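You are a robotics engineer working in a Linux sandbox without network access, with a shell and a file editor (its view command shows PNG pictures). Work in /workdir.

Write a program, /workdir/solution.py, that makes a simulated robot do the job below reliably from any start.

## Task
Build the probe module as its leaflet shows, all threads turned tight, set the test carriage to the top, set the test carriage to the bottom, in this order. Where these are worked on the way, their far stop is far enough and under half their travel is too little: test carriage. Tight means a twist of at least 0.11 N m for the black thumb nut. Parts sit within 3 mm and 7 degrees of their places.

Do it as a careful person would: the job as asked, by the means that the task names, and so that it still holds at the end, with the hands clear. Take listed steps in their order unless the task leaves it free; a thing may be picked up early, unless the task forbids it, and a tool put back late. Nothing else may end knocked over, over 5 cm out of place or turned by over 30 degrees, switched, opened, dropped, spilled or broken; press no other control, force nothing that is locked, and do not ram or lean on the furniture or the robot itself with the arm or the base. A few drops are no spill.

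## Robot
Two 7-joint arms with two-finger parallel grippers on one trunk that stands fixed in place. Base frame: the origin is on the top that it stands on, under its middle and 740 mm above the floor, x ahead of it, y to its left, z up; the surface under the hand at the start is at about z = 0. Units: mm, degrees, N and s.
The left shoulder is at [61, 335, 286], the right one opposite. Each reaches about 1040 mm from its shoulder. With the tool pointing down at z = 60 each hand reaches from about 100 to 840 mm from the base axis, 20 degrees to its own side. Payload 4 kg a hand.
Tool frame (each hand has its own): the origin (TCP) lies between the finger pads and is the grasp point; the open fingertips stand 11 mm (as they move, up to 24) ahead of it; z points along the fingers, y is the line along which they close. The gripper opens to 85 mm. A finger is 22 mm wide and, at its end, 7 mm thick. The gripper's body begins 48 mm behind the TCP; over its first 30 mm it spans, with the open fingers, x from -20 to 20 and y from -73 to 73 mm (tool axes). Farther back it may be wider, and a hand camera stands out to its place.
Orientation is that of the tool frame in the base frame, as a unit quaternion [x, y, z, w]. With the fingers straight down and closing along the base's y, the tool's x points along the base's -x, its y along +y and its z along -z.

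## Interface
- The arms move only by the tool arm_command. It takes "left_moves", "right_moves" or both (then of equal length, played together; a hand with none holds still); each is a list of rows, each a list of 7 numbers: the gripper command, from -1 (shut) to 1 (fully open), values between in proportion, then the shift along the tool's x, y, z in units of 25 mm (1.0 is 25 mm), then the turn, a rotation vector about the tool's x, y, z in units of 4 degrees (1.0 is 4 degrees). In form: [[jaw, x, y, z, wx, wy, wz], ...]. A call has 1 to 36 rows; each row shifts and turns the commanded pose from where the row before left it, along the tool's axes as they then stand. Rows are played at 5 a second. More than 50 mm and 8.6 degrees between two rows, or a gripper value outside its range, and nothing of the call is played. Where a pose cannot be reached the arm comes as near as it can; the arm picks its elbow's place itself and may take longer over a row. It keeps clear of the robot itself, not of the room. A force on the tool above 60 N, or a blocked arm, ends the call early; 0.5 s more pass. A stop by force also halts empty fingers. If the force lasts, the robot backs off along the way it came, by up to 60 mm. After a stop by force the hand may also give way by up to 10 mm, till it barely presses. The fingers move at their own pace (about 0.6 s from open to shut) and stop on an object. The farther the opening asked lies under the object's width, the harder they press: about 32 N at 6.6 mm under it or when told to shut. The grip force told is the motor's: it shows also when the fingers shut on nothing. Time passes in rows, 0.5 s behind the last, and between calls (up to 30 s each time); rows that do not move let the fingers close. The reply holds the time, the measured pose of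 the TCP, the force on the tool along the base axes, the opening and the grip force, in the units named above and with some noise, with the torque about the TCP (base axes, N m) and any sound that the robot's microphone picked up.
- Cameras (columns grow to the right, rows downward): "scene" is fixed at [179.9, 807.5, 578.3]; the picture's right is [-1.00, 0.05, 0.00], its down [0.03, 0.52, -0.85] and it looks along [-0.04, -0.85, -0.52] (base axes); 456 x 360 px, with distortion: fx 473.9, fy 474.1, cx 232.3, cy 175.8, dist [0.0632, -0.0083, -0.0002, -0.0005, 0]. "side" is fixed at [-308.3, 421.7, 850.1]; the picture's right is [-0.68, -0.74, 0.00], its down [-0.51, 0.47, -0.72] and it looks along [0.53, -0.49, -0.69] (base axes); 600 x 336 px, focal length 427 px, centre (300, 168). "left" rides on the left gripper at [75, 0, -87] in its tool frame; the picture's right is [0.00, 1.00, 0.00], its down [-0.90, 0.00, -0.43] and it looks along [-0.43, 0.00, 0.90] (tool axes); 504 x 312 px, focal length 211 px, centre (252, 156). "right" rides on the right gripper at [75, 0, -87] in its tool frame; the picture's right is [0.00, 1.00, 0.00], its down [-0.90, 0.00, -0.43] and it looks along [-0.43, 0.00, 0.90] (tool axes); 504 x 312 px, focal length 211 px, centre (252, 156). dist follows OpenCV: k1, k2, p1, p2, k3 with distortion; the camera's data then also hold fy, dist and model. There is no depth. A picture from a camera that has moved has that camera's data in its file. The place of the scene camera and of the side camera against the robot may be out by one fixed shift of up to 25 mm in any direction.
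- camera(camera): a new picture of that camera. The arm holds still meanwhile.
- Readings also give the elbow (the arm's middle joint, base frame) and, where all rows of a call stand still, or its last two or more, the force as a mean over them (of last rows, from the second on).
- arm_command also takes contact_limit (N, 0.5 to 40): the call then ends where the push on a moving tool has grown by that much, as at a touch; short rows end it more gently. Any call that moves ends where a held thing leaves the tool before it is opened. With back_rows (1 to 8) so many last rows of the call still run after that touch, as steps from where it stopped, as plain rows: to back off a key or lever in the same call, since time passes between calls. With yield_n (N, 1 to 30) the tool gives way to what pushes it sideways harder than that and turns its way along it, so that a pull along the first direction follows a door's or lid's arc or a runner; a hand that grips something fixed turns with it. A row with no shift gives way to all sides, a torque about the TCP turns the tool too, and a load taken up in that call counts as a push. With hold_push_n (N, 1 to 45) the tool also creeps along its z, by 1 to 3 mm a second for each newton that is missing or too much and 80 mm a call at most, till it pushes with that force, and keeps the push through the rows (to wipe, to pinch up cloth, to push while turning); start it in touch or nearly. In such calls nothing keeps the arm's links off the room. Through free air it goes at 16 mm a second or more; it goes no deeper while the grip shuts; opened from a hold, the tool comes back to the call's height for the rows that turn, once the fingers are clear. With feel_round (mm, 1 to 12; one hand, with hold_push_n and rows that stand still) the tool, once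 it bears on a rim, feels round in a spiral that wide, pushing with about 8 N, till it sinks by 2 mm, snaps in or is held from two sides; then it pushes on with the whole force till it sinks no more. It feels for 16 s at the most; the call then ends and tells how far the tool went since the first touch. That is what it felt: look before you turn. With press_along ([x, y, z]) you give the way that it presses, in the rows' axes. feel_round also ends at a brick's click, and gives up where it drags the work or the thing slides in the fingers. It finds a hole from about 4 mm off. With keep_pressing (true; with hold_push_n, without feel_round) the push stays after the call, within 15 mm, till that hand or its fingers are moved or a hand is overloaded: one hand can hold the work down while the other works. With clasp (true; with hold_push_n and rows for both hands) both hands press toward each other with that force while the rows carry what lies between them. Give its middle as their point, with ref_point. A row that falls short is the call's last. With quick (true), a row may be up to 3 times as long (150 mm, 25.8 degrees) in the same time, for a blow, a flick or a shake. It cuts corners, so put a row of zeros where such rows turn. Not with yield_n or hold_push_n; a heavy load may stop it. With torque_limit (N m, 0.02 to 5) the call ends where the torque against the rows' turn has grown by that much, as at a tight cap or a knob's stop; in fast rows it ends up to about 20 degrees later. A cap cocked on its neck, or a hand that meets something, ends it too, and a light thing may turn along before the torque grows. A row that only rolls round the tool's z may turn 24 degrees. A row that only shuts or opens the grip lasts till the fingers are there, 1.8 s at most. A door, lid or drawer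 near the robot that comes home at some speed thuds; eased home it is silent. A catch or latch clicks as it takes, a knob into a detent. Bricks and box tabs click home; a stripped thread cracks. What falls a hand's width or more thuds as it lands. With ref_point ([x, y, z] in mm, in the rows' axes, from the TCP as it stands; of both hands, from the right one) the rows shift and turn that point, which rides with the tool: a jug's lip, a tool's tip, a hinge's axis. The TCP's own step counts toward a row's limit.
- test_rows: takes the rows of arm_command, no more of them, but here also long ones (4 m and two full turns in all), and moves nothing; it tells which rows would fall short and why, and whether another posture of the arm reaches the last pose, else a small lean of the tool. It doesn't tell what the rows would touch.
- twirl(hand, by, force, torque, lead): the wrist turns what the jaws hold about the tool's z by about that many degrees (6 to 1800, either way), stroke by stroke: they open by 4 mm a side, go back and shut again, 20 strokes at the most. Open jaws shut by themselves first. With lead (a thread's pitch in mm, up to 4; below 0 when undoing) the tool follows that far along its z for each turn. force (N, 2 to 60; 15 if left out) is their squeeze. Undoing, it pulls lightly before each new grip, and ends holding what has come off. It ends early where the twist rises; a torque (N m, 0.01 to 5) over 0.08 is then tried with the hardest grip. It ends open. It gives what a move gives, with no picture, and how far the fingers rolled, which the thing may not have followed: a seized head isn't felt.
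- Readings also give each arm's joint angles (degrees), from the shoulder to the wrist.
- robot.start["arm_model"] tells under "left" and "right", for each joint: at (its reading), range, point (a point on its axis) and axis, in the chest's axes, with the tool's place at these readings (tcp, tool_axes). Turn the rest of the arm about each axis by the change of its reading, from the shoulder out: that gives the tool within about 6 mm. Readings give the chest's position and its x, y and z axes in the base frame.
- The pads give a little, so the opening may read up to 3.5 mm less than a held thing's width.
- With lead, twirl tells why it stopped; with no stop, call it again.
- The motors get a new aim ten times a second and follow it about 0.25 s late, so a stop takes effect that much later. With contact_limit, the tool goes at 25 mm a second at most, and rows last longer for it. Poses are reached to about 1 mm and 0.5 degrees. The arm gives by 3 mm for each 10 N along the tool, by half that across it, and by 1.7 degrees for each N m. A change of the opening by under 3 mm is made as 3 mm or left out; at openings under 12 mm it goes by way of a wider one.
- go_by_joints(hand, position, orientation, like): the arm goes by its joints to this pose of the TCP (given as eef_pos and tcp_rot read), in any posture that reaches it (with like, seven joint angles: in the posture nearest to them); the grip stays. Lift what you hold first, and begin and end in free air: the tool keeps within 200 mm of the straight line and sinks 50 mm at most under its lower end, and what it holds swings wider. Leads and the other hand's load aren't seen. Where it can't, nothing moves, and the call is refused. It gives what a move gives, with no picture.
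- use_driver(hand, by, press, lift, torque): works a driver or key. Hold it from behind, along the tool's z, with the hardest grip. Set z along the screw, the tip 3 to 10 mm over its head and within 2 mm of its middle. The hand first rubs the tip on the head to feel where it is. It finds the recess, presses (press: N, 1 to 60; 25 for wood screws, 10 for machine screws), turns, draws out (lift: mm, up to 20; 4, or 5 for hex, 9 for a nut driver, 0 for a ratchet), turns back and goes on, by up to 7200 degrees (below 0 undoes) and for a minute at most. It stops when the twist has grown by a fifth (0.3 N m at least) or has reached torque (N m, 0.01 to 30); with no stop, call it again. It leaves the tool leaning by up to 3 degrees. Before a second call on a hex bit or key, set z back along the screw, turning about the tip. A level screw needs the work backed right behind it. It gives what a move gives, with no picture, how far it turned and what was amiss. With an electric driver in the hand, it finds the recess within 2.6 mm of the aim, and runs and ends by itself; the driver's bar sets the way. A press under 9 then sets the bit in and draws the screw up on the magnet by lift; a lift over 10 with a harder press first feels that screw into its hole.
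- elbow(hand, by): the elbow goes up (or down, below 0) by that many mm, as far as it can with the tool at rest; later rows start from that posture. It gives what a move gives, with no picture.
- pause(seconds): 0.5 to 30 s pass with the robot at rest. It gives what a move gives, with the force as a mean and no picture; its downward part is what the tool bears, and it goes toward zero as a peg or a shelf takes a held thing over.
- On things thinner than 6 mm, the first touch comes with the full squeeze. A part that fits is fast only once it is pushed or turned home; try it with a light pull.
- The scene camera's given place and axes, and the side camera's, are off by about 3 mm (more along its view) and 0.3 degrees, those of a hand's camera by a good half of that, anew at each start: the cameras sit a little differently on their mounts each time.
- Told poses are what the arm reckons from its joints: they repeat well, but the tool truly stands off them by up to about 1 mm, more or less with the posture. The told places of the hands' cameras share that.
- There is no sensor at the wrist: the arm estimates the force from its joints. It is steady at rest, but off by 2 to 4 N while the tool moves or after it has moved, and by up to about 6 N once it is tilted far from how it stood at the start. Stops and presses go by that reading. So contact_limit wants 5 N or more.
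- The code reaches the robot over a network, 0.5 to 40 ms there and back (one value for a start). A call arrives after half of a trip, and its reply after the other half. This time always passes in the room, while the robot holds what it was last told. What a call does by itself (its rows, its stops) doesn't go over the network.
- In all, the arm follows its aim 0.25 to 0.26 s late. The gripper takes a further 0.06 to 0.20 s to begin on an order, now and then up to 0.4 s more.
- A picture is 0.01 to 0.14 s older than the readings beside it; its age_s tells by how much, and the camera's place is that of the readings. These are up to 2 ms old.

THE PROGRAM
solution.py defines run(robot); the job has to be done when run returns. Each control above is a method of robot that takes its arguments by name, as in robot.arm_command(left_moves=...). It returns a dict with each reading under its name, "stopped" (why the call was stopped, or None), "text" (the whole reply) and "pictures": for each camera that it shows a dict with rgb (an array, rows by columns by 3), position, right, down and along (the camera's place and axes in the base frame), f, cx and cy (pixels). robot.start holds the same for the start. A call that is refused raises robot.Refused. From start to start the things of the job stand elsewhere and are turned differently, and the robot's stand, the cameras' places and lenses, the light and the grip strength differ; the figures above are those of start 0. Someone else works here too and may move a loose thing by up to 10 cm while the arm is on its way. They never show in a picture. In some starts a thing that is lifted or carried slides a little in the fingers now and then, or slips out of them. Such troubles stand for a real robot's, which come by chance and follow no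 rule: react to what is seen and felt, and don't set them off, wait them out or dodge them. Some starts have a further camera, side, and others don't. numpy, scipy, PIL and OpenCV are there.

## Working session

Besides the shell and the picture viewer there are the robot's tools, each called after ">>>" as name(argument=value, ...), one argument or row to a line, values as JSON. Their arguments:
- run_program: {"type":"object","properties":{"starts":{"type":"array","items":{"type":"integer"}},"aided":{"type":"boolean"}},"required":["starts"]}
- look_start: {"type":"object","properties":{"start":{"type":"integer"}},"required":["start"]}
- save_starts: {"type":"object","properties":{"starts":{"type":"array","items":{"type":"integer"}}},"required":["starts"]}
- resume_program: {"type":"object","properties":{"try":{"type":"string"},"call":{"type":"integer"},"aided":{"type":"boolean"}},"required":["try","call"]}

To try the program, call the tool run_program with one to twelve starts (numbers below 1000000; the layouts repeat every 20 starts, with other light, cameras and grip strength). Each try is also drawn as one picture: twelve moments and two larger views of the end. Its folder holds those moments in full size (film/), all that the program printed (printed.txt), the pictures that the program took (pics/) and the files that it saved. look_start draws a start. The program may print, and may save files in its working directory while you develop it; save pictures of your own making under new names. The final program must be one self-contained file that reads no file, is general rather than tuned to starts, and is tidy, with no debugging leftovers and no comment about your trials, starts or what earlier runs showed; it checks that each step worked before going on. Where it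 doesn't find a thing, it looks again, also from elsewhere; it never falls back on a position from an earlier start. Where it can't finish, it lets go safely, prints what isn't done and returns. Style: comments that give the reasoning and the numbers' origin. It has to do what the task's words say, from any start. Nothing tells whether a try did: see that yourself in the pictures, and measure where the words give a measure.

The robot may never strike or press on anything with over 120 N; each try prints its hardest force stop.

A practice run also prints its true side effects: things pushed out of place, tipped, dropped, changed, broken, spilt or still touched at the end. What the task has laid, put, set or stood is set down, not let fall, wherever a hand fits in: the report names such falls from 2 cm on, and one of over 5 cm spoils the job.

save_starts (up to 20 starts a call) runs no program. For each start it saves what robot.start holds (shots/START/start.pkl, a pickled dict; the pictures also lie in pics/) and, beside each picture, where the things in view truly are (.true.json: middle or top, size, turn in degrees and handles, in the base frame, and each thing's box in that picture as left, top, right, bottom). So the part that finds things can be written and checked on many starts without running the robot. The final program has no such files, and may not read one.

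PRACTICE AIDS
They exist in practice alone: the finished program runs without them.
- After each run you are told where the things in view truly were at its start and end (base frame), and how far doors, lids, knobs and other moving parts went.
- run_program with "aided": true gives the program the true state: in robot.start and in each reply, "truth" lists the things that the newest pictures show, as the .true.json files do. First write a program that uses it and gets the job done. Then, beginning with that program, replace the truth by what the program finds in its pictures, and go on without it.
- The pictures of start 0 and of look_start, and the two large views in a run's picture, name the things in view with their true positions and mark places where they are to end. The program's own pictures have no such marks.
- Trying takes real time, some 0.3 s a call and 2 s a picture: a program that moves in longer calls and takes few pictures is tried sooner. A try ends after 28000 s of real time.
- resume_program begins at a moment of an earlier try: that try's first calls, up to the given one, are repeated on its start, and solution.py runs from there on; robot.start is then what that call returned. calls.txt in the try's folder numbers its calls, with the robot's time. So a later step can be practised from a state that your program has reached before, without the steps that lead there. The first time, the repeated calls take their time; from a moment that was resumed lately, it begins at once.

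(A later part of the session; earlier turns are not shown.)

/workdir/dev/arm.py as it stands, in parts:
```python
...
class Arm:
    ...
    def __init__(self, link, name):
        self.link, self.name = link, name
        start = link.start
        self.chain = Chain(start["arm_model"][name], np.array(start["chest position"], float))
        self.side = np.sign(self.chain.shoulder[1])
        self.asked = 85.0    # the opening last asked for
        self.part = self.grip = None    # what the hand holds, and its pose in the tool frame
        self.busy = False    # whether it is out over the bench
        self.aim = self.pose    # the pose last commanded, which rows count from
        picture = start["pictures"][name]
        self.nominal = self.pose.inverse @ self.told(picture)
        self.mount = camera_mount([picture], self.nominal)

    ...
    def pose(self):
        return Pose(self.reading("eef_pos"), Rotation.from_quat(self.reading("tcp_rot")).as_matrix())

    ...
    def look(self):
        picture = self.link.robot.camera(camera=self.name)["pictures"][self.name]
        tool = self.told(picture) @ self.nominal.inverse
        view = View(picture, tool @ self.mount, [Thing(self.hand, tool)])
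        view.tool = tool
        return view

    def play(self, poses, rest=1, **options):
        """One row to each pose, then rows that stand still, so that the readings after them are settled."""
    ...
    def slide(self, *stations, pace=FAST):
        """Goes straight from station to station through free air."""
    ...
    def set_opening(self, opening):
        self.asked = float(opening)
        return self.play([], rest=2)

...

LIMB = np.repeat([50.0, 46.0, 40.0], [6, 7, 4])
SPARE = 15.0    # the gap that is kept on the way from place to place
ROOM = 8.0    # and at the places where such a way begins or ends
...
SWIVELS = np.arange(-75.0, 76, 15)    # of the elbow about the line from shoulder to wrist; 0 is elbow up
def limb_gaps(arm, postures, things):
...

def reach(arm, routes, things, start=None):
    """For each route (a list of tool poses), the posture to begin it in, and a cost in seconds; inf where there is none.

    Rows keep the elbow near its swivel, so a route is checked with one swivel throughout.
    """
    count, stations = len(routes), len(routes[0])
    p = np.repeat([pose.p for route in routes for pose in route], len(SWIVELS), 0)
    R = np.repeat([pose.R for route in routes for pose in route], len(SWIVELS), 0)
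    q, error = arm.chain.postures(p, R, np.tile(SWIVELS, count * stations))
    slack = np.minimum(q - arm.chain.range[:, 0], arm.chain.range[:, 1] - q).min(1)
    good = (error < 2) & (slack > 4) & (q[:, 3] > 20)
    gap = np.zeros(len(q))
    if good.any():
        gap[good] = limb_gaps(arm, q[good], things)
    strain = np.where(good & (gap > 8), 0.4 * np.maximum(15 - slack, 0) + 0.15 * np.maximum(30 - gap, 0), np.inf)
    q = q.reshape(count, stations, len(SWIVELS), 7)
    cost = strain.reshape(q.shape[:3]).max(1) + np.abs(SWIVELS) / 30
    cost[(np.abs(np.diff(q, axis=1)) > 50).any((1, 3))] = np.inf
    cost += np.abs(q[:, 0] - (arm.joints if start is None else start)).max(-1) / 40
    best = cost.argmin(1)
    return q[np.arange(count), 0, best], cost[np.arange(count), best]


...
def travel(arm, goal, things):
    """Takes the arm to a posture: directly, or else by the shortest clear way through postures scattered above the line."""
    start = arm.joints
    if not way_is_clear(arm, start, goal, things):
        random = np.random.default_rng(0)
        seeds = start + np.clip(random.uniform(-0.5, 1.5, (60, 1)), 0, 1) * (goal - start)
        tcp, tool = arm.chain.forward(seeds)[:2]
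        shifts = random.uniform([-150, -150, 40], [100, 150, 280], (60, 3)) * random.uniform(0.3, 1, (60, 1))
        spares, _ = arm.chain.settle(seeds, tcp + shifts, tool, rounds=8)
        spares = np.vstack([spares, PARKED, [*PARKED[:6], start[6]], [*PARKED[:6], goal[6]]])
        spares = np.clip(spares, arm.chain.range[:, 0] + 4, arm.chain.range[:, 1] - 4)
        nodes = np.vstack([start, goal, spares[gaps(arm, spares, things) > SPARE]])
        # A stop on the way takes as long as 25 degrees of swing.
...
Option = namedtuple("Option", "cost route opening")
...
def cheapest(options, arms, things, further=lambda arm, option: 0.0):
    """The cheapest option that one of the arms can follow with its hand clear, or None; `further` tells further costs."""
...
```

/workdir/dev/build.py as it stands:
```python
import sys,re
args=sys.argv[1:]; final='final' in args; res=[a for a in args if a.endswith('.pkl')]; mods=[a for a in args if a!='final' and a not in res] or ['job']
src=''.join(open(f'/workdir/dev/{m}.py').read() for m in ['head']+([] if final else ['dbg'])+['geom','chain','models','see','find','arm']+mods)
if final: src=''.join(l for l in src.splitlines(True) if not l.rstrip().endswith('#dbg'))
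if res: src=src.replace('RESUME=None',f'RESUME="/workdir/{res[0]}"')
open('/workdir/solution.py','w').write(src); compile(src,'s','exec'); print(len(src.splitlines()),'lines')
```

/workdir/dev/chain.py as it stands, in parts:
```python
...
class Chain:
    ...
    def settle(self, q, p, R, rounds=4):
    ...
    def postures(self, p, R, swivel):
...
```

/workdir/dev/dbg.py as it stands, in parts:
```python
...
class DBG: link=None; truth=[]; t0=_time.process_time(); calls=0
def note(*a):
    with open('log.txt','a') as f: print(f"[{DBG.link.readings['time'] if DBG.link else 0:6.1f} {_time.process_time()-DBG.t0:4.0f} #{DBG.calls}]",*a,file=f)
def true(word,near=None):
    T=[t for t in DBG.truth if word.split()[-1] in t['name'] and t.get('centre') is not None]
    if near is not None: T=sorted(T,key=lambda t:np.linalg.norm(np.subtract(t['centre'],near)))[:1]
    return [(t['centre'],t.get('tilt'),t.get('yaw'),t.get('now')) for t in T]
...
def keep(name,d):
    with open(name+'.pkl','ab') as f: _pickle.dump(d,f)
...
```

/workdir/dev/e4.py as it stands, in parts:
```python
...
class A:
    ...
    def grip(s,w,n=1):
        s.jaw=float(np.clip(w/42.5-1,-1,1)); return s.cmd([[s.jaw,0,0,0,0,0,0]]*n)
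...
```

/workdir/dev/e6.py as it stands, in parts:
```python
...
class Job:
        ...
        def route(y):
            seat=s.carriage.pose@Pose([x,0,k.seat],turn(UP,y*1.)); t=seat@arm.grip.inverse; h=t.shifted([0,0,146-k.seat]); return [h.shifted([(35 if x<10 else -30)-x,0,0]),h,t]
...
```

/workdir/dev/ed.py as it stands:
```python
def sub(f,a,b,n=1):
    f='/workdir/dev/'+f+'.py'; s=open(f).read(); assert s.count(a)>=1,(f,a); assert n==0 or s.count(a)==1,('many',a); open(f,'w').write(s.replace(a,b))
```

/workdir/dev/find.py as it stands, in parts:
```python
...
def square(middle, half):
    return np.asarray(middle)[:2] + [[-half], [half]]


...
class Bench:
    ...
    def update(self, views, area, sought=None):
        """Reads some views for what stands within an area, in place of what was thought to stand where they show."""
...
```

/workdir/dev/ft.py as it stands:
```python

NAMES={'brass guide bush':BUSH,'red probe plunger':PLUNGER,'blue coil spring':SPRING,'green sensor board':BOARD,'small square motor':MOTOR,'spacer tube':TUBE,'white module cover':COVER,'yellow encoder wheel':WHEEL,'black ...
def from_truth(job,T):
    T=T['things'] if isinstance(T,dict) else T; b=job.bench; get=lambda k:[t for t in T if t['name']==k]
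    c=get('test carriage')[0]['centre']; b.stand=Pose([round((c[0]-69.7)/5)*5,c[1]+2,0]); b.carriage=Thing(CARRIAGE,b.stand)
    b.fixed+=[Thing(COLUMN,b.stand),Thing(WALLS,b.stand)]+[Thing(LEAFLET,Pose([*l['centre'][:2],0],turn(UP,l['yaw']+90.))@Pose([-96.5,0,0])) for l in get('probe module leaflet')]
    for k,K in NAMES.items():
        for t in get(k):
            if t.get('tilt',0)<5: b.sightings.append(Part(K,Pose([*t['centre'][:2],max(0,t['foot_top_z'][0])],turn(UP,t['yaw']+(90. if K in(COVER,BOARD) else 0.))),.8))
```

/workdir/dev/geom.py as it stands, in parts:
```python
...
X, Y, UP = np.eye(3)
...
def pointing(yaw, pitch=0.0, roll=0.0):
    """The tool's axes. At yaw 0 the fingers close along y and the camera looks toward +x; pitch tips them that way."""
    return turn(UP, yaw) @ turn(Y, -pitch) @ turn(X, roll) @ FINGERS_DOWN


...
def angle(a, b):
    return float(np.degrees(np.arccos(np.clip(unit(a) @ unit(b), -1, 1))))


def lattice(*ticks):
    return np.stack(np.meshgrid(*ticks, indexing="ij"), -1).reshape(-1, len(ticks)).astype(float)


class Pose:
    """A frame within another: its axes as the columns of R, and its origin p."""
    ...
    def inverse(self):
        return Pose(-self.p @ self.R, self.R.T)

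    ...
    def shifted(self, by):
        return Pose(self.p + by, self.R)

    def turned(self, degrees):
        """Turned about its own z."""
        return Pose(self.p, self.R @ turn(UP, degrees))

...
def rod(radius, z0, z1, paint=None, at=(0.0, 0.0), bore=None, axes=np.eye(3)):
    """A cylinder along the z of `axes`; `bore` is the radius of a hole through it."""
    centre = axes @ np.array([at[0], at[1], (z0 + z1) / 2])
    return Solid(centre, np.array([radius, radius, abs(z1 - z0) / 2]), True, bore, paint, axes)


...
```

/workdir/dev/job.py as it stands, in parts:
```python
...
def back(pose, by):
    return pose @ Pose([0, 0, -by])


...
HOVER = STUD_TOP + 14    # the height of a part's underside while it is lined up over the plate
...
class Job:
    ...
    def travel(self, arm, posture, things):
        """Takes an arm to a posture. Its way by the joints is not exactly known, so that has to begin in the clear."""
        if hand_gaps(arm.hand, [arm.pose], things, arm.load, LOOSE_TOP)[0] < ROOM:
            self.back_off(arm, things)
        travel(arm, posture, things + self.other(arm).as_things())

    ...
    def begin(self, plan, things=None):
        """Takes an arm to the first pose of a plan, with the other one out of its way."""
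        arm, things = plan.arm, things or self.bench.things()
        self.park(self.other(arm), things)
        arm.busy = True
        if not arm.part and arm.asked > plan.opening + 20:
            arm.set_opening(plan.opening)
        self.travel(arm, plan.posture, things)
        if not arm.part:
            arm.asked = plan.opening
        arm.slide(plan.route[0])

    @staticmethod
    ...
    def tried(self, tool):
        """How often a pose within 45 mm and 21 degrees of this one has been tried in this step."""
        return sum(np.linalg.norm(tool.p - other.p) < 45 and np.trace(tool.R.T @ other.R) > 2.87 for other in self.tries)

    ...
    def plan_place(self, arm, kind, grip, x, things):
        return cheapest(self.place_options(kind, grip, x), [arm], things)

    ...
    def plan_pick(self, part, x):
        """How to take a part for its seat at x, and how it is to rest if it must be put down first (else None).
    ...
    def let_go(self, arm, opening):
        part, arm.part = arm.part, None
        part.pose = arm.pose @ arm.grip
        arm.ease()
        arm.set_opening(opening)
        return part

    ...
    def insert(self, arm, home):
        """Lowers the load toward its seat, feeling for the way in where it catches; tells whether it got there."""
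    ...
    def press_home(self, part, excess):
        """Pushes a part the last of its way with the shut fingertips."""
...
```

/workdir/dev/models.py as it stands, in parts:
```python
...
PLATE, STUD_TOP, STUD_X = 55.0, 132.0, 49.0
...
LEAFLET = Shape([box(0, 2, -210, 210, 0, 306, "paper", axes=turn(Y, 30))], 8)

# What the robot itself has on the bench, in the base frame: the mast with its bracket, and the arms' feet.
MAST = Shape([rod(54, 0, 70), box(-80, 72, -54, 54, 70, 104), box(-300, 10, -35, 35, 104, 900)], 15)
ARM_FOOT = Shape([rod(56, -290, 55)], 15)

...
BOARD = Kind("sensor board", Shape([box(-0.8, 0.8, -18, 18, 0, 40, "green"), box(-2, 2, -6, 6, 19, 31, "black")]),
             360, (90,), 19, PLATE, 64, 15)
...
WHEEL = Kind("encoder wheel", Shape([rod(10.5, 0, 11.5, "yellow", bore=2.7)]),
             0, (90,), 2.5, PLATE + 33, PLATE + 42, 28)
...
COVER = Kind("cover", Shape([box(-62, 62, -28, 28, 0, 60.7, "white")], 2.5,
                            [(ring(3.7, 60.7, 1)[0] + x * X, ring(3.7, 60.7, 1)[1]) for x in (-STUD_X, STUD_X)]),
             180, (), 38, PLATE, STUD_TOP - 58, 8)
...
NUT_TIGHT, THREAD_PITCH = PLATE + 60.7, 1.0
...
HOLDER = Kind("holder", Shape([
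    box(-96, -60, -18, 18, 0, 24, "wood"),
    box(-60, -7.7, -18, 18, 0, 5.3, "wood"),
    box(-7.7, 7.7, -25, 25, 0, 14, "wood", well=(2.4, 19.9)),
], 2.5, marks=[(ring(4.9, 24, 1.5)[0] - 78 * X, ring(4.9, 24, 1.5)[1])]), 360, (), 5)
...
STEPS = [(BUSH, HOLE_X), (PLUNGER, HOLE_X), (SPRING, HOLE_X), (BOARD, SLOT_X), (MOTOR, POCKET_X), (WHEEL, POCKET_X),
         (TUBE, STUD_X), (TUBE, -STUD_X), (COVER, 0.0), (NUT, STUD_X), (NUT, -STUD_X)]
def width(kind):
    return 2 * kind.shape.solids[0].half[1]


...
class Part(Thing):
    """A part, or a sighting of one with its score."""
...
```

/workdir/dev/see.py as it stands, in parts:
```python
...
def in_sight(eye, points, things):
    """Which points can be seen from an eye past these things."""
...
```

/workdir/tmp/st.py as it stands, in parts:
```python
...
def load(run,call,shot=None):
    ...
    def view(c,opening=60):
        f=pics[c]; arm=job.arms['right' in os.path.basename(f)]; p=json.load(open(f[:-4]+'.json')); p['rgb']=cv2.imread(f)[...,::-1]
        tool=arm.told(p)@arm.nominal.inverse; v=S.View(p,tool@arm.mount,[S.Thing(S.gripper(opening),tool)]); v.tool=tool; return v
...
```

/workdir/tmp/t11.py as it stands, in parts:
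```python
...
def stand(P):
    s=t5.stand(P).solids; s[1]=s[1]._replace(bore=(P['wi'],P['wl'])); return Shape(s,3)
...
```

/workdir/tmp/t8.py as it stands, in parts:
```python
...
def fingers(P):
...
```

>>> run_program(
  starts=[42],
  aided=true,
)

```text
start 42: the program ran to its end; ended at 5 s after 27 calls; force stops 0; side effects: none; picture: runs/034_start42/film.png
truly, at the start (base frame, mm): brass guide bush middle [384.0, 149.0, 10.0], turned -132.0 degrees; red probe plunger middle [281.0, -59.0, 28.0], turned 57.0 degrees; blue coil spring middle [196.0, 52.0, 17.0], turned -17.0 degrees; green sensor board middle [226.0, 201.0, 20.0], turned -108.0 degrees; small square motor middle [215.0, -34.0, 21.0], turned -106.0 degrees; spacer tube middle [41.0, -217.0, 29.0], turned 134.0 degrees; spacer tube middle [286.0, -107.0, 29.0], turned 178.0 degrees; white module cover middle [224.0, -238.0, 30.0], turned -32.0 degrees; yellow encoder wheel middle [131.0, -4.0, 6.0], turned -171.0 degrees; black thumb nut middle [326.0, -111.0, 7.0], turned -139.0 degrees; black thumb nut middle [203.0, -119.0, 7.0], turned 2.0 degrees; test carriage middle [315.0, 3.0, 63.0], slid to 0.0 (shut 0.0, open 150.0); probe module leaflet middle [509.0, -263.0, 133.0], turned -96.0 degrees; purple motor driver middle [305.0, 305.0, 13.0], turned -90.0 degrees; wooden parts holder middle [185.0, 214.0, 12.0], turned -108.0 degrees; yellow fuse module middle [235.0, 305.0, 14.0], turned -90.0 degrees
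truly, at the end (base frame, mm): brass guide bush middle [384.0, 149.0, 10.0], turned -132.0 degrees; red probe plunger middle [281.0, -59.0, 28.0], turned 57.0 degrees; blue coil spring middle [196.0, 52.0, 17.0], turned -17.0 degrees; green sensor board middle [226.0, 201.0, 20.0], turned -108.0 degrees; small square motor middle [215.0, -34.0, 21.0], turned -106.0 degrees; spacer tube middle [41.0, -217.0, 29.0], turned 134.0 degrees; spacer tube middle [286.0, -107.0, 29.0], turned 178.0 degrees; white module cover middle [224.0, -238.0, 30.0], turned -32.0 degrees; yellow encoder wheel middle [131.0, -4.0, 6.0], turned -171.0 degrees; black thumb nut middle [326.0, -111.0, 7.0], turned -139.0 degrees; black thumb nut middle [203.0, -119.0, 7.0], turned 2.0 degrees; test carriage middle [315.0, 3.0, 63.0], slid to 0.0 (shut 0.0, open 150.0); purple motor driver middle [305.0, 305.0, 13.0], turned -90.0 degrees; wooden parts holder middle [185.0, 214.0, 12.0], turned -108.0 degrees; yellow fuse module middle [235.0, 305.0, 14.0], turned -90.0 degrees
truly, parts that move: test carriage slides from 0 (shut) to 150 (open) mm: 0 at the start, 0 to 0 on the way, 0 at the end
3.0 mm and 0.0 degrees; no clear posture reaches the last pose from here; it does with the tool turned by [-13.0, -7.0, 0.0] degrees about the base axes)
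[  41. -217.   58.] 60 [np.float64(112.0), np.float64(200.0), np.float64(-24.0)] left hand would fall short: row 1 (row 1: the arm would meet the other arm; short by 51.0 mm and 5.0 degrees; no clear posture reaches the last pose from here; it does with the tool turned by [-8.0, -13.0, 0.0] degrees about the base axes)
[  41. -217.   58.] 90 [np.float64(113.0), np.float64(200.0), np.float64(-35.0)] left hand would fall short: row 1 (row 1: the arm would meet the other arm; short by 65.0 mm and 11.0 degrees; no clear posture reaches the last pose from here; it does with the tool turned by [0.0, -30.0, 0.0] degrees about the base axes)
[  41. -217.   58.] 120 [np.float64(112.0), np.float64(200.0), np.float64(-26.0)] left hand would fall short: row 1 (row 1: the arm would meet the robot's body; short by 50.0 mm and 11.0 degrees; no clear posture reaches the last pose from here; it does with the tool turned by [-14.0, 4.0, 0.0] degrees about the base axes)
[  41. -217.   58.] 150 [np.float64(99.0), np.float64(200.0), np.float64(-7.0)] left hand would fall short: row 1 (row 1: the arm would meet the other arm; short by 28.0 mm and 7.0 degrees; no clear posture reaches the last pose from here; it does with the tool turned by [-8.0, -13.0, 0.0] degrees about the base axes)
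[  41. -217.   58.] 180 [np.float64(100.0), np.float64(200.0), np.float64(-1.0)] left hand would fall short: row 1 (row 1: the arm would meet the robot's body; short by 7.0 mm and 2.0 degrees; no clear posture reaches the last pose from here; it does with the tool turned by [0.0, -15.0, 0.0] degrees about the base axes)
[  41. -217.   58.] -150 [np.float64(99.0), np.float64(200.0), np.float64(-2.0)] left hand would fall short: row 1 (row 1: joint 7 at its end (1 is at the shoulder); short by 43.0 mm and 11.0 degrees; no clear posture reaches the last pose from here; it does with the tool turned by [-4.0, -14.0, 0.0] degrees about the base axes)
[  41. -217.   58.] -120 [np.float64(81.0), np.float64(200.0), np.float64(13.0)] every row is in reach
[  41. -217.   58.] -90 [np.float64(74.0), np.float64(200.0), np.float64(7.0)] every row is in reach
[  41. -217.   58.] -60 [np.float64(80.0), np.float64(200.0), np.float64(6.0)] every row is in reach
[  41. -217.   58.] -30 [np.float64(99.0), np.float64(200.0), np.float64(6.0)] every row is in reach
```

```bash
cd /workdir && cut -c1-260 runs/034_start42/printed.txt | sed 's/np.float64//g; s/left hand would fall short: row 1 (row 1: //; s/no clear posture reaches the last pose from here/NOPOST/'
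```

```text
go right [ 350. -329.  590.] -38 160 [  0. -10.   0.  65.   0. 105. 140.] gap [16.] [((16.0), (200.0)), ((16.0), (200.0)), ((16.0), (200.0))]
go left [  41. -217.  188.] -46 180 [ 80.  40. -22.  74.  15.  69. 123.] gap [11.] [((16.0), (93.0)), ((16.0), (200.0)), ((11.0), (11.0))]
go_by_joints was refused: it found no way there; nothing moved
[353.6 128.  399.2] [ 11.5   7.  -26.5  82.9   3.2  90.7 142.2]
[  41. -217.  188.] 0 [(120.0), (200.0), (-1.0)] the arm would meet the other arm; short by 28.0 mm and 0.0 degrees; NOPOST; it does with the tool
[  41. -217.  188.] 30 [(119.0), (200.0), (-2.0)] the arm would meet the other arm; short by 20.0 mm and 1.0 degrees; NOPOST; it does with the too
[  41. -217.  188.] 60 [(133.0), (200.0), (-17.0)] the arm would meet the other arm; short by 23.0 mm and 3.0 degrees; NOPOST; it does with the to
[  41. -217.  188.] 90 [(128.0), (200.0), (-35.0)] the arm would meet the other arm; short by 68.0 mm and 12.0 degrees; NOPOST; it does with the t
[  41. -217.  188.] 120 [(127.0), (200.0), (-21.0)] the arm would meet the other arm; short by 56.0 mm and 14.0 degrees; NOPOST; it does with the 
[  41. -217.  188.] 150 [(126.0), (200.0), (-7.0)] the arm would meet the other arm; short by 14.0 mm and 4.0 degrees; NOPOST; it does with the to
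[  41. -217.  188.] 180 [(120.0), (200.0), (-1.0)] the arm would meet the other arm; short by 29.0 mm and 11.0 degrees; NOPOST; it does with the t
[  41. -217.  188.] -150 [(119.0), (200.0), (-2.0)] joint 6, 7 at its end (1 is at the shoulder); short by 43.0 mm and 12.0 degrees; NOPOST; it do
[  41. -217.  188.] -120 [(95.0), (200.0), (13.0)] every row is in reach
[  41. -217.  188.] -90 [(86.0), (200.0), (7.0)] the arm would meet the other arm; short by 13.0 mm and 2.0 degrees; NOPOST; it does with the tool
[  41. -217.  188.] -60 [(91.0), (200.0), (6.0)] the arm would meet the other arm; short by 15.0 mm and 2.0 degrees; NOPOST; it does with the tool
[  41. -217.  188.] -30 [(103.0), (200.0), (6.0)] every row is in reach
[  41. -217.   58.] 0 [(100.0), (200.0), (-1.0)] the arm would meet the robot's body; short by 6.0 mm and 0.0 degrees; NOPOST; it does with the to
[  41. -217.   58.] 30 [(99.0), (200.0), (-2.0)] the arm would meet the robot's body; short by 3.0 mm and 0.0 degrees; NOPOST; it does with the to
[  41. -217.   58.] 60 [(112.0), (200.0), (-24.0)] the arm would meet the other arm; short by 51.0 mm and 5.0 degrees; NOPOST; it does with the to
[  41. -217.   58.] 90 [(113.0), (200.0), (-35.0)] the arm would meet the other arm; short by 65.0 mm and 11.0 degrees; NOPOST; it does with the t
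[  41. -217.   58.] 120 [(112.0), (200.0), (-26.0)] the arm would meet the robot's body; short by 50.0 mm and 11.0 degrees; NOPOST; it does with t
[  41. -217.   58.] 150 [(99.0), (200.0), (-7.0)] the arm would meet the other arm; short by 28.0 mm and 7.0 degrees; NOPOST; it does with the too
[  41. -217.   58.] 180 [(100.0), (200.0), (-1.0)] the arm would meet the robot's body; short by 7.0 mm and 2.0 degrees; NOPOST; it does with the 
[  41. -217.   58.] -150 [(99.0), (200.0), (-2.0)] joint 7 at its end (1 is at the shoulder); short by 43.0 mm and 11.0 degrees; NOPOST; it does w
[  41. -217.   58.] -120 [(81.0), (200.0), (13.0)] every row is in reach
[  41. -217.   58.] -90 [(74.0), (200.0), (7.0)] every row is in reach
[  41. -217.   58.] -60 [(80.0), (200.0), (6.0)] every row is in reach
[  41. -217.   58.] -30 [(99.0), (200.0), (6.0)] every row is in reach
```

```bash
cd /workdir && cat > /tmp/e.py <<'E'
from ed import sub
sub('arm','''LIMB = np.repeat([50.0, 46.0, 40.0], [6, 7, 4])
''','''# The radii of the balls along an arm; it is thickest at the elbow and at the wrist.
LIMB = np.array([50, 50, 50, 50, 56, 64, 56, 48, 46, 46, 46, 46, 50, 44, 40, 40, 40])
''')
sub('arm','''    Rows keep the elbow near its swivel, so a route is checked with one swivel throughout.
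    """
    count, stations = len(routes), len(routes[0])
    p = np.repeat([pose.p for route in routes for pose in route], len(SWIVELS), 0)
    R = np.repeat([pose.R for route in routes for pose in route], len(SWIVELS), 0)
    q, error = arm.chain.postures(p, R, np.tile(SWIVELS, count * stations))
    slack = np.minimum(q - arm.chain.range[:, 0], arm.chain.range[:, 1] - q).min(1)
    good = (error < 2) & (slack > 4) & (q[:, 3] > 20)
    gap = np.zeros(len(q))
    if good.any():
        gap[good] = limb_gaps(arm, q[good], things)
    strain = np.where(good & (gap > 8), 0.4 * np.maximum(15 - slack, 0) + 0.15 * np.maximum(30 - gap, 0), np.inf)
    q = q.reshape(count, stations, len(SWIVELS), 7)
    cost = strain.reshape(q.shape[:3]).max(1) + np.abs(SWIVELS) / 30
    cost[(np.abs(np.diff(q, axis=1)) > 50).any((1, 3))] = np.inf
    cost += np.abs(q[:, 0] - (arm.joints if start is None else start)).max(-1) / 40
    best = cost.argmin(1)
    return q[np.arange(count), 0, best], cost[np.arange(count), best]
''','''    Rows are played with the least motion of the joints, so that is how each route is followed, from every swivel.
    """
    p = np.repeat([[pose.p for pose in route] for route in routes], len(SWIVELS), 0)
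    R = np.repeat([[pose.R for pose in route] for route in routes], len(SWIVELS), 0)
    first, error = arm.chain.postures(p[:, 0], R[:, 0], np.tile(SWIVELS, len(routes)))

    def strain_in(q, error):
        slack = np.minimum(q - arm.chain.range[:, 0], arm.chain.range[:, 1] - q).min(1)
        gap = limb_gaps(arm, q, things)
        good = (error < 2) & (slack > 4) & (q[:, 3] > 20) & (gap > 8)
        return np.where(good, 0.4 * np.maximum(15 - slack, 0) + 0.15 * np.maximum(30 - gap, 0), np.inf)

    q, strain = first.copy(), strain_in(first, error)
    for leg in range(1, p.shape[1]):
        steps = int(np.linalg.norm(p[:, leg] - p[:, leg - 1], axis=1).max() / 40) + 1
        for share in np.arange(1, steps + 1) / steps:
            if (on := np.isfinite(strain)).any():
                q[on], error = arm.chain.settle(q[on], p[on, leg - 1] + share * (p[on, leg] - p[on, leg - 1]), R[on, leg])
                strain[on] = np.maximum(strain[on], strain_in(q[on], error))
    cost = strain + np.tile(np.abs(SWIVELS), len(routes)) / 30 + np.abs(first - arm.joints).max(1) / 40
    for posture in arm.balked:
        cost += 15 * (np.abs(first - posture).max(1) < 20)
    best = np.arange(len(routes)) * len(SWIVELS) + cost.reshape(len(routes), -1).argmin(1)
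    return first[best], cost[best]
''')
sub('arm','def reach(arm, routes, things, start=None):','def reach(arm, routes, things):')
sub('arm','''        self.busy = False    # whether it is out over the bench
''','''        self.busy = False    # whether it is out over the bench
        self.balked = []    # the postures that it failed to get to
''')
sub('arm','random = np.random.default_rng(0)','random = np.random.default_rng(len(arm.balked))')
sub('models','''# What the robot itself has on the bench, in the base frame: the mast with its bracket, and the arms' feet.
''','''# What the robot itself has on the bench, in the base frame: the mast with its bracket, and the arms' feet.
# A foot's radius is 56 mm, but the robot refuses to come as near to it as that.
''')
sub('models','rod(56, -290, 55)','rod(68, -290, 55)')
sub('job','''        self.travel(arm, plan.posture, things)
        if not arm.part:
            arm.asked = plan.opening
        arm.slide(plan.route[0])
''','''        arm.balked.append(plan.posture)
        self.travel(arm, plan.posture, things)
        if not arm.part:
            arm.asked = plan.opening
        arm.slide(plan.route[0])
        arm.balked.pop()
''')
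E
cd dev && PYTHONPATH=. python /tmp/e.py && cd .. && grep -n "reach(" dev/arm.py dev/job.py && cat tmp/plans.py | head -60; cat tmp/t42.py
```

```text
dev/arm.py:208:def reach(arm, routes, things):
dev/arm.py:316:            postures, costs = reach(arm, [option.route for option in batch], things)
# plans for every part of every layout, with the module built as far as it is at that step
import sys,time
args=sys.argv[1:]; sys.argv=sys.argv[:1]
from fake import *
from t15 import truth
np.set_printoptions(precision=1,suppress=True,linewidth=170)
S.note=lambda *a:None
NAMES={'brass guide bush':S.BUSH,'red probe plunger':S.PLUNGER,'blue coil spring':S.SPRING,'green sensor board':S.BOARD,'small square motor':S.MOTOR,'spacer tube':S.TUBE,'white module cover':S.COVER,'yellow encoder wheel':S.WHEEL,'black thumb nut':S.NUT}
def setup(n):
    F=Fake(n); job=S.Job(F); b=job.bench; T=truth(n); get=lambda k:[t for t in T if t['name']==k]
    c=get('test carriage')[0]['centre']; b.stand=S.Pose([round((c[0]-69.7)/5)*5,c[1]+2,0]); l=get('probe module leaflet')[0]
    b.carriage=S.Thing(S.CARRIAGE,b.stand)
    b.fixed+=[S.Thing(S.COLUMN,b.stand),S.Thing(S.WALLS,b.stand),S.Thing(S.LEAFLET,S.Pose([*l['centre'][:2],0],S.turn(S.UP,l['yaw']+90.))@S.Pose([-96.5,0,0]))]
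    for k,K in NAMES.items():
        for t in get(k):
            p=S.Part(K,S.Pose([*t['centre'][:2],max(0,t['foot_top_z'][0]) if t.get('tilt',0)<5 and 'foot_top_z' in t else 0],S.turn(S.UP,t['yaw']+(90. if K in(S.COVER,S.BOARD) else 0.))),.8); p.t=t
            if t.get('tilt',0)>20: p.pose=S.Pose([*t['centre'][:2],0],S.turn(S.UP,0.))@S.resting(K,K.rests[0]); print('lying',n,t)
            b.sightings.append(p)
    B=[p for p in b.sightings if p.kind is S.BOARD][0]
    h=[t for t in T if 'holder' in t['name'] or 'rack' in t['name'] or 'tray' in t['name']]
    H=B.pose
    if h and ((H@np.array([-44.,0,0]))[:2]-h[0]['centre'][:2])@((H@np.array([-44.,0,0]))[:2]-h[0]['centre'][:2])>900: H=B.pose=H.turned(180.)
    b.sightings.append(S.Part(S.HOLDER,H,.8))
    for a in job.arms:
        p,R=a.chain.forward(S.PARKED)[:2]; F.put(a.name,S.Pose(p[0],R[0]),S.PARKED.copy()); a.aim=S.Pose(p[0],R[0])
    job.link.readings=F.r
    return F,job,b
def show(plan,tipped): return f'{plan.arm.name} yaw {plan.route[-1].yaw:.0f} lean {180-plan.route[-1].tilt:.0f} open {plan.opening} cost {plan.cost:.1f} tipped {tipped}' if plan else 'NONE'
if __name__=='__main__':
  for n in map(int,args):
    F,job,b=setup(n)
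    for kind,x in S.STEPS:
        part=b.best(kind)
        if not part: print(n,kind.name,'missing'); continue
        t=time.process_time(); plan,tipped=job.plan_pick(part,x); t=time.process_time()-t
        msg=show(plan,tipped)
        if not plan or tipped is not None or plan.cost>14 or t>6:
            if not plan:
                b.move_carriage(b.carriage.pose.shifted(65*S.UP)); t2=time.process_time(); msg+=' | raised: '+show(*job.plan_pick(part,x))+' %.0fs'%(time.process_time()-t2); b.move_carriage(b.stand)
            print(n,kind.name,(b.stand.inverse@part.middle).round(),msg,'%.0fs'%t,flush=True)
        b.sightings.remove(part); part.pose=b.stand@S.Pose([x,0,kind.seat if kind is not S.NUT else S.NUT_TIGHT]); b.seated.append(part)
from plans import *
def upto(b,k):
    for kind,x in S.STEPS[:k]:
        part=b.best(kind); b.sightings.remove(part); part.pose=b.stand@S.Pose([x,0,kind.seat]); b.seated.append(part)
if __name__=='__main__':
  for n in (3,13):
    F,job,b=setup(n); upto(b,3); B=b.best(S.BOARD); print(show(*job.plan_pick(B,S.SLOT_X)))
    S.note=print; S.Bench.confirm=lambda *a:True; F.width=lambda a:36
    t=time.time(); job.clear_holder(B); print(time.time()-t, job.holder_shift); print(show(*job.plan_pick(B,S.SLOT_X)))
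    job.slide_holder([-job.holder_shift]); S.note=lambda *a:None
  F,job,b=setup(5); upto(b,7); T=[p for p in b.sightings if p.kind is S.TUBE]; print([p.middle for p in T])
  T=S.Part(S.TUBE,b.stand@S.Pose([68.9,-52,0]),.9); b.sightings=[p for p in b.sightings if p.kind is not S.TUBE]+[T]
  t=time.time(); plan,tp=job.plan_pick(T,S.STUD_X); print(show(plan,tp),time.time()-t, S.clearance(S.gripper(plan.opening),S.along(plan.route),b.things(T)),(plan.route[-1].inverse@T.pose).p)
  b.move_carriage(b.stand.shifted(65*S.UP)); t=time.time(); plan,tp=job.plan_pick(T,S.STUD_X); print(show(plan,tp),time.time()-t)
```

```bash
cd /workdir && export OMP_NUM_THREADS=1 OPENBLAS_NUM_THREADS=1 && python dev/build.py && cd tmp && (time python plans.py 2 15 5 > /tmp/p1.txt 2>&1 & time python plans.py 3 19 17 > /tmp/p2.txt 2>&1; wait) 2>&1 | grep real; cat /tmp/p1.txt /tmp/p2.txt; cd ..; python - <<'E'
import json,glob
for f in glob.glob('/workdir/shots/2/pics/*scene*.true.json')[:1]:
    T=json.load(open(f)); T=T['things'] if isinstance(T,dict) else T
    for t in T[:3]: print(t)
E
grep -h "lies" runs/032_start*/log.txt | head
```

```text
2163 lines
real	0m48.973s
real	1m3.877s
2 motor [-30. -39.  21.] left yaw 74 lean 30 open 41 cost 29.5 tipped 0 1s
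15 guide bush [-74. -13.  10.] left yaw 32 lean 45 open 36 cost 23.5 tipped 0 5s
5 encoder wheel [-43.   5.   6.] NONE | raised: left yaw 58 lean 60 open 35 cost 21.9 tipped 0 3s 2s
5 spacer tube [ 69. -52.  29.] NONE | raised: left yaw 53 lean 45 open 29 cost 19.1 tipped 0 8s 6s
3 sensor board [13. 50. 20.] NONE | raised: NONE 0s 0s
19 guide bush [ 44. -19.  10.] NONE | raised: left yaw 75 lean 45 open 36 cost 20.0 tipped 0 3s 2s
17 encoder wheel [45. -1.  6.] NONE | raised: left yaw 91 lean 55 open 35 cost 22.0 tipped 0 2s 2s
{'name': 'brass guide bush', 'centre': [384.0, 149.0, 10.0], 'size': [22.0, 22.0, 20.0], 'yaw': -132.0, 'tilt': 0, 'foot_top_z': [0.0, 20.0], 'box': [145, 316, 161, 335]}
{'name': 'red probe plunger', 'centre': [281.0, -59.0, 28.0], 'size': [18.0, 18.0, 56.0], 'yaw': 57.0, 'tilt': 0, 'foot_top_z': [0.0, 56.0], 'box': [175, 223, 185, 233]}
{'name': 'blue coil spring', 'centre': [196.0, 52.0, 17.0], 'size': [12.0, 12.0, 34.0], 'yaw': -17.0, 'tilt': 0, 'foot_top_z': [0.0, 34.0], 'box': [239, 250, 245, 270]}
[  26.1    1 #14]    > arm_command stopped in row 9 (left hand): the force on the tool changed by as much as was asked; the commanded pose now lies on the row's line, as far along as the tool got
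[  50.2    1 #27]    > arm_command stopped in row 9 (left hand): the force on the tool changed by as much as was asked; the commanded pose now lies on the row's line, as far along as the tool got
[  75.6    1 #41]    > arm_command stopped in row 9 (left hand): the force on the tool changed by as much as was asked; the commanded pose now lies on the row's line, as far along as the tool got
[ 101.3    1 #55]    > arm_command stopped in row 9 (left hand): the force on the tool changed by as much as was asked; the commanded pose now lies on the row's line, as far along as the tool got
[ 126.1    1 #68]    > arm_command stopped in row 9 (left hand): the force on the tool changed by as much as was asked; the commanded pose now lies on the row's line, as far along as the tool got
[ 150.8    1 #81]    > arm_command stopped in row 9 (left hand): the force on the tool changed by as much as was asked; the commanded pose now lies on the row's line, as far along as the tool got
[ 176.7    2 #95]    > arm_command stopped in row 9 (left hand): the force on the tool changed by as much as was asked; the commanded pose now lies on the row's line, as far along as the tool got
[ 202.9    2 #108]    > arm_command stopped in row 9 (left hand): the force on the tool changed by as much as was asked; the commanded pose now lies on the row's line, as far along as the tool got
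[ 226.2    2 #121]    > arm_command stopped in row 9 (left hand): the force on the tool changed by as much as was asked; the commanded pose now lies on the row's line, as far along as the tool got
[ 252.9    2 #135]    > arm_command stopped in row 9 (left hand): the force on the tool changed by as much as was asked; the commanded pose now lies on the row's line, as far along as the tool got
```

```bash
cd /workdir && cat > /tmp/e.py <<'E'
from ed import sub
sub('job','''    def inspect(self, spot, sought=None):
        """Looks at a spot on the bench from somewhere that shows the ground about it; from elsewhere each time."""
        things = self.bench.things()
        ground = lattice([-20, 0, 20], [-20, 0, 20], [8]) + [*spot[:2], 0]
        ground = ground[np.min([thing.distance(ground) for thing in self.bench.steady], 0) > 3]
        options = []
        for yaw, pitch, distance in lattice(np.arange(0, 360, 30), [0, 20, 40], [240, 280]) if len(ground) else ():
            # The spot is to show 12 degrees above the picture's middle, clear of the fingers.
            R = pointing(yaw, pitch)
            camera = ground.mean(0) - distance * pointing(yaw, pitch + 13)[:, 2]
            hidden = 1 - in_sight(camera, ground, self.bench.steady).mean()
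            tool = Pose(camera - R @ self.arms[0].nominal.p, R)
            options.append(Option(25 * hidden + pitch / 20 + 6 * self.tried(tool), [tool], 60))
        if plan := cheapest(options, self.arms, things):
            note('INSPECT',np.round(spot),plan.arm.name,round(plan.route[0].yaw),round(180-plan.route[0].tilt),round(plan.cost,1))  #dbg
            self.tries += plan.route
            self.begin(plan)
            self.bench.update([plan.arm.look()], square(spot, 170), sought)
''','''    def view_of(self, spot, earlier=()):
        """A view of a spot and the ground about it, or None; from elsewhere each time, and well apart from `earlier` views."""
        ground = lattice([-20, 0, 20], [-20, 0, 20], [0]) + [*spot[:2], spot[2] if spot[2] > PLATE else 8]
        ground = ground[np.min([thing.distance(ground) for thing in self.bench.steady], 0) > 3]
        options = []
        for yaw, pitch, distance in lattice(np.arange(0, 360, 30), [0, 20, 40], [210, 240, 280]) if len(ground) else ():
            # The spot is to show 12 degrees above the picture's middle, clear of the fingers.
            R, line = pointing(yaw, pitch), pointing(yaw, pitch + 13)[:, 2]
            camera = ground.mean(0) - distance * line
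            hidden = 1 - in_sight(camera, ground, self.bench.steady).mean()
            alike = sum(max(0, 45 - angle(line, spot - view.camera.p)) for view in earlier)
            tool = Pose(camera - R @ self.arms[0].nominal.p, R)
            options.append(Option(25 * hidden + pitch / 20 + distance / 50 + alike / 3 + 6 * self.tried(tool), [tool], 60))
        plan = cheapest(options, self.arms, self.bench.things())
        if not plan:
            return None
        note('INSPECT',np.round(spot),plan.arm.name,round(plan.route[0].yaw),round(180-plan.route[0].tilt),round(plan.cost,1))  #dbg
        self.tries += plan.route
        self.begin(plan)
        return plan.arm.look()

    def inspect(self, spot, sought=None):
        if view := self.view_of(spot):
            self.bench.update([view], square(spot, 170), sought)
''')
E
cd dev && PYTHONPATH=. python /tmp/e.py && cd .. && cat >> dev/ft.py <<'E'
    B=[p for p in b.sightings if p.kind is BOARD]; h=get('wooden parts holder')
    if B and h:
        B=B[0]
        if np.linalg.norm((B.pose@np.array([-44.,0,0]))[:2]-h[0]['centre'][:2])>30: B.pose=B.pose.turned(180.)
        b.sightings.append(Part(HOLDER,B.pose,.8))
def quick_pick(job,kind,x):
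    b=job.bench; part=b.best(kind)
    if not part: return None
    plan,tipped=job.plan_pick(part,x)
    if not plan or tipped is not None: return None
    arm=plan.arm; job.begin(plan); far,near,tool=plan.route
    arm.slide(near,back(tool,30)); arm.slide(tool,pace=(10,8)); arm.set_opening(0); b.sightings.remove(part)
    if arm.opening<width(kind)-4: arm.set_opening(plan.opening); arm.slide(far); return None
    arm.part=part; arm.grip=tool.inverse@part.pose; rise=(17 if kind is BOARD else 2)*UP
    arm.slide(tool.shifted(rise),back(tool,50).shifted(rise),pace=(8,8)); arm.slide(back(tool,120).shifted(rise)); return arm
def quick_place(job,arm,x):
    b=job.bench; kind=arm.part.kind; plan=job.plan_place(arm,kind,arm.grip,x,b.things()); job.begin(plan); _,above,home=plan.route
    arm.slide(above); ok=job.insert(arm,home); part=job.let_go(arm,plan.opening)
    part.pose=b.carriage.pose@Pose([x,0,kind.seat],(b.carriage.pose.inverse@home@arm.grip).R); b.seated.append(part)
    arm.slide(Pose([*arm.pose.p[:2],above.p[2]],arm.aim.R),pace=(15,8))
    if kind is WHEEL: job.press_home(part,2)
    return ok
E
cat > dev/e13.py <<'E'

def run(robot):
    import os; rnd=np.random.default_rng(int.from_bytes(os.urandom(4),'little'))
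    job=Job(robot); b=job.bench; from_truth(job,robot.start['truth']); k=rnd.choice([0,0,1,2,3,4,5,6,6,7,8]); n=0
    for i,(kind,x) in enumerate(STEPS):
      try:
        arm=quick_pick(job,kind,x)
        if not arm: continue
        if i<k or (kind is COVER and n==0 and rnd.random()<.5): note('placed',kind.name,quick_place(job,arm,x)); continue
        plan=job.plan_place(arm,kind,arm.grip,x,b.things()); job.begin(plan); v,above,home=plan.route
        mode=rnd.choice(['vantage','between','descent'])
        if mode=='descent': arm.slide(above); arm.slide(above.shifted(-rnd.uniform(0,.7)*(HOVER-kind.mouth)*UP+rnd.normal(0,1,3)),pace=(8,8))
        at=arm.pose@arm.grip@kind.shape.middle; arm.part=None; arm.asked=width(kind)+7
        if mode=='between': arm.slide(above,pace=(rnd.uniform(5,20),8))
        else: arm.play([],rest=3)
        arm.slide(above.shifted(20*UP),pace=(15,8))
        views=[]; calls=[]; job.tries=[]; seen={}
        spot=np.array([*at[:2],PLATE+10 if not any(p.kind is COVER for p in b.seated) else NUT_TIGHT+8])
        for _ in range(4):
            if view:=job.view_of(spot,views):
                views.append(view)
                for t in DBG.truth:
                    if kind.name.split()[-1] in t['name'] and np.linalg.norm(np.subtract(t['centre'],at)[:2])<150: seen[tuple(t['centre'])]=t
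        note('FELL',kind.name,mode,(b.stand.inverse@at).round(),[((b.stand.inverse@np.array(t['centre'])).round(),t['tilt']) for t in seen.values()])
        keep('falls',dict(kind=kind.name,at=at,mode=mode,truth=list(seen.values()),stand=b.stand.p,seated=[(p.kind.name,p.pose.p,p.pose.R) for p in b.seated],
             loose=[(p.kind.name,p.pose.p,p.pose.R) for p in b.sightings],fixed=[(t.pose.p,t.pose.R) for t in b.fixed if t.shape is LEAFLET],
             views=[dict(picture={k:v.picture[k] for k in('rgb','f','cx','cy')},camera=(v.camera.p,v.camera.R),tool=(v.tool.p,v.tool.R)) for v in views]))
        n+=1
        if n>=4: break
      except Trouble as e: note('trouble',e); job.arms[0].part=job.arms[1].part=None
E
python dev/build.py job ft e13
```

```text
2230 lines
```

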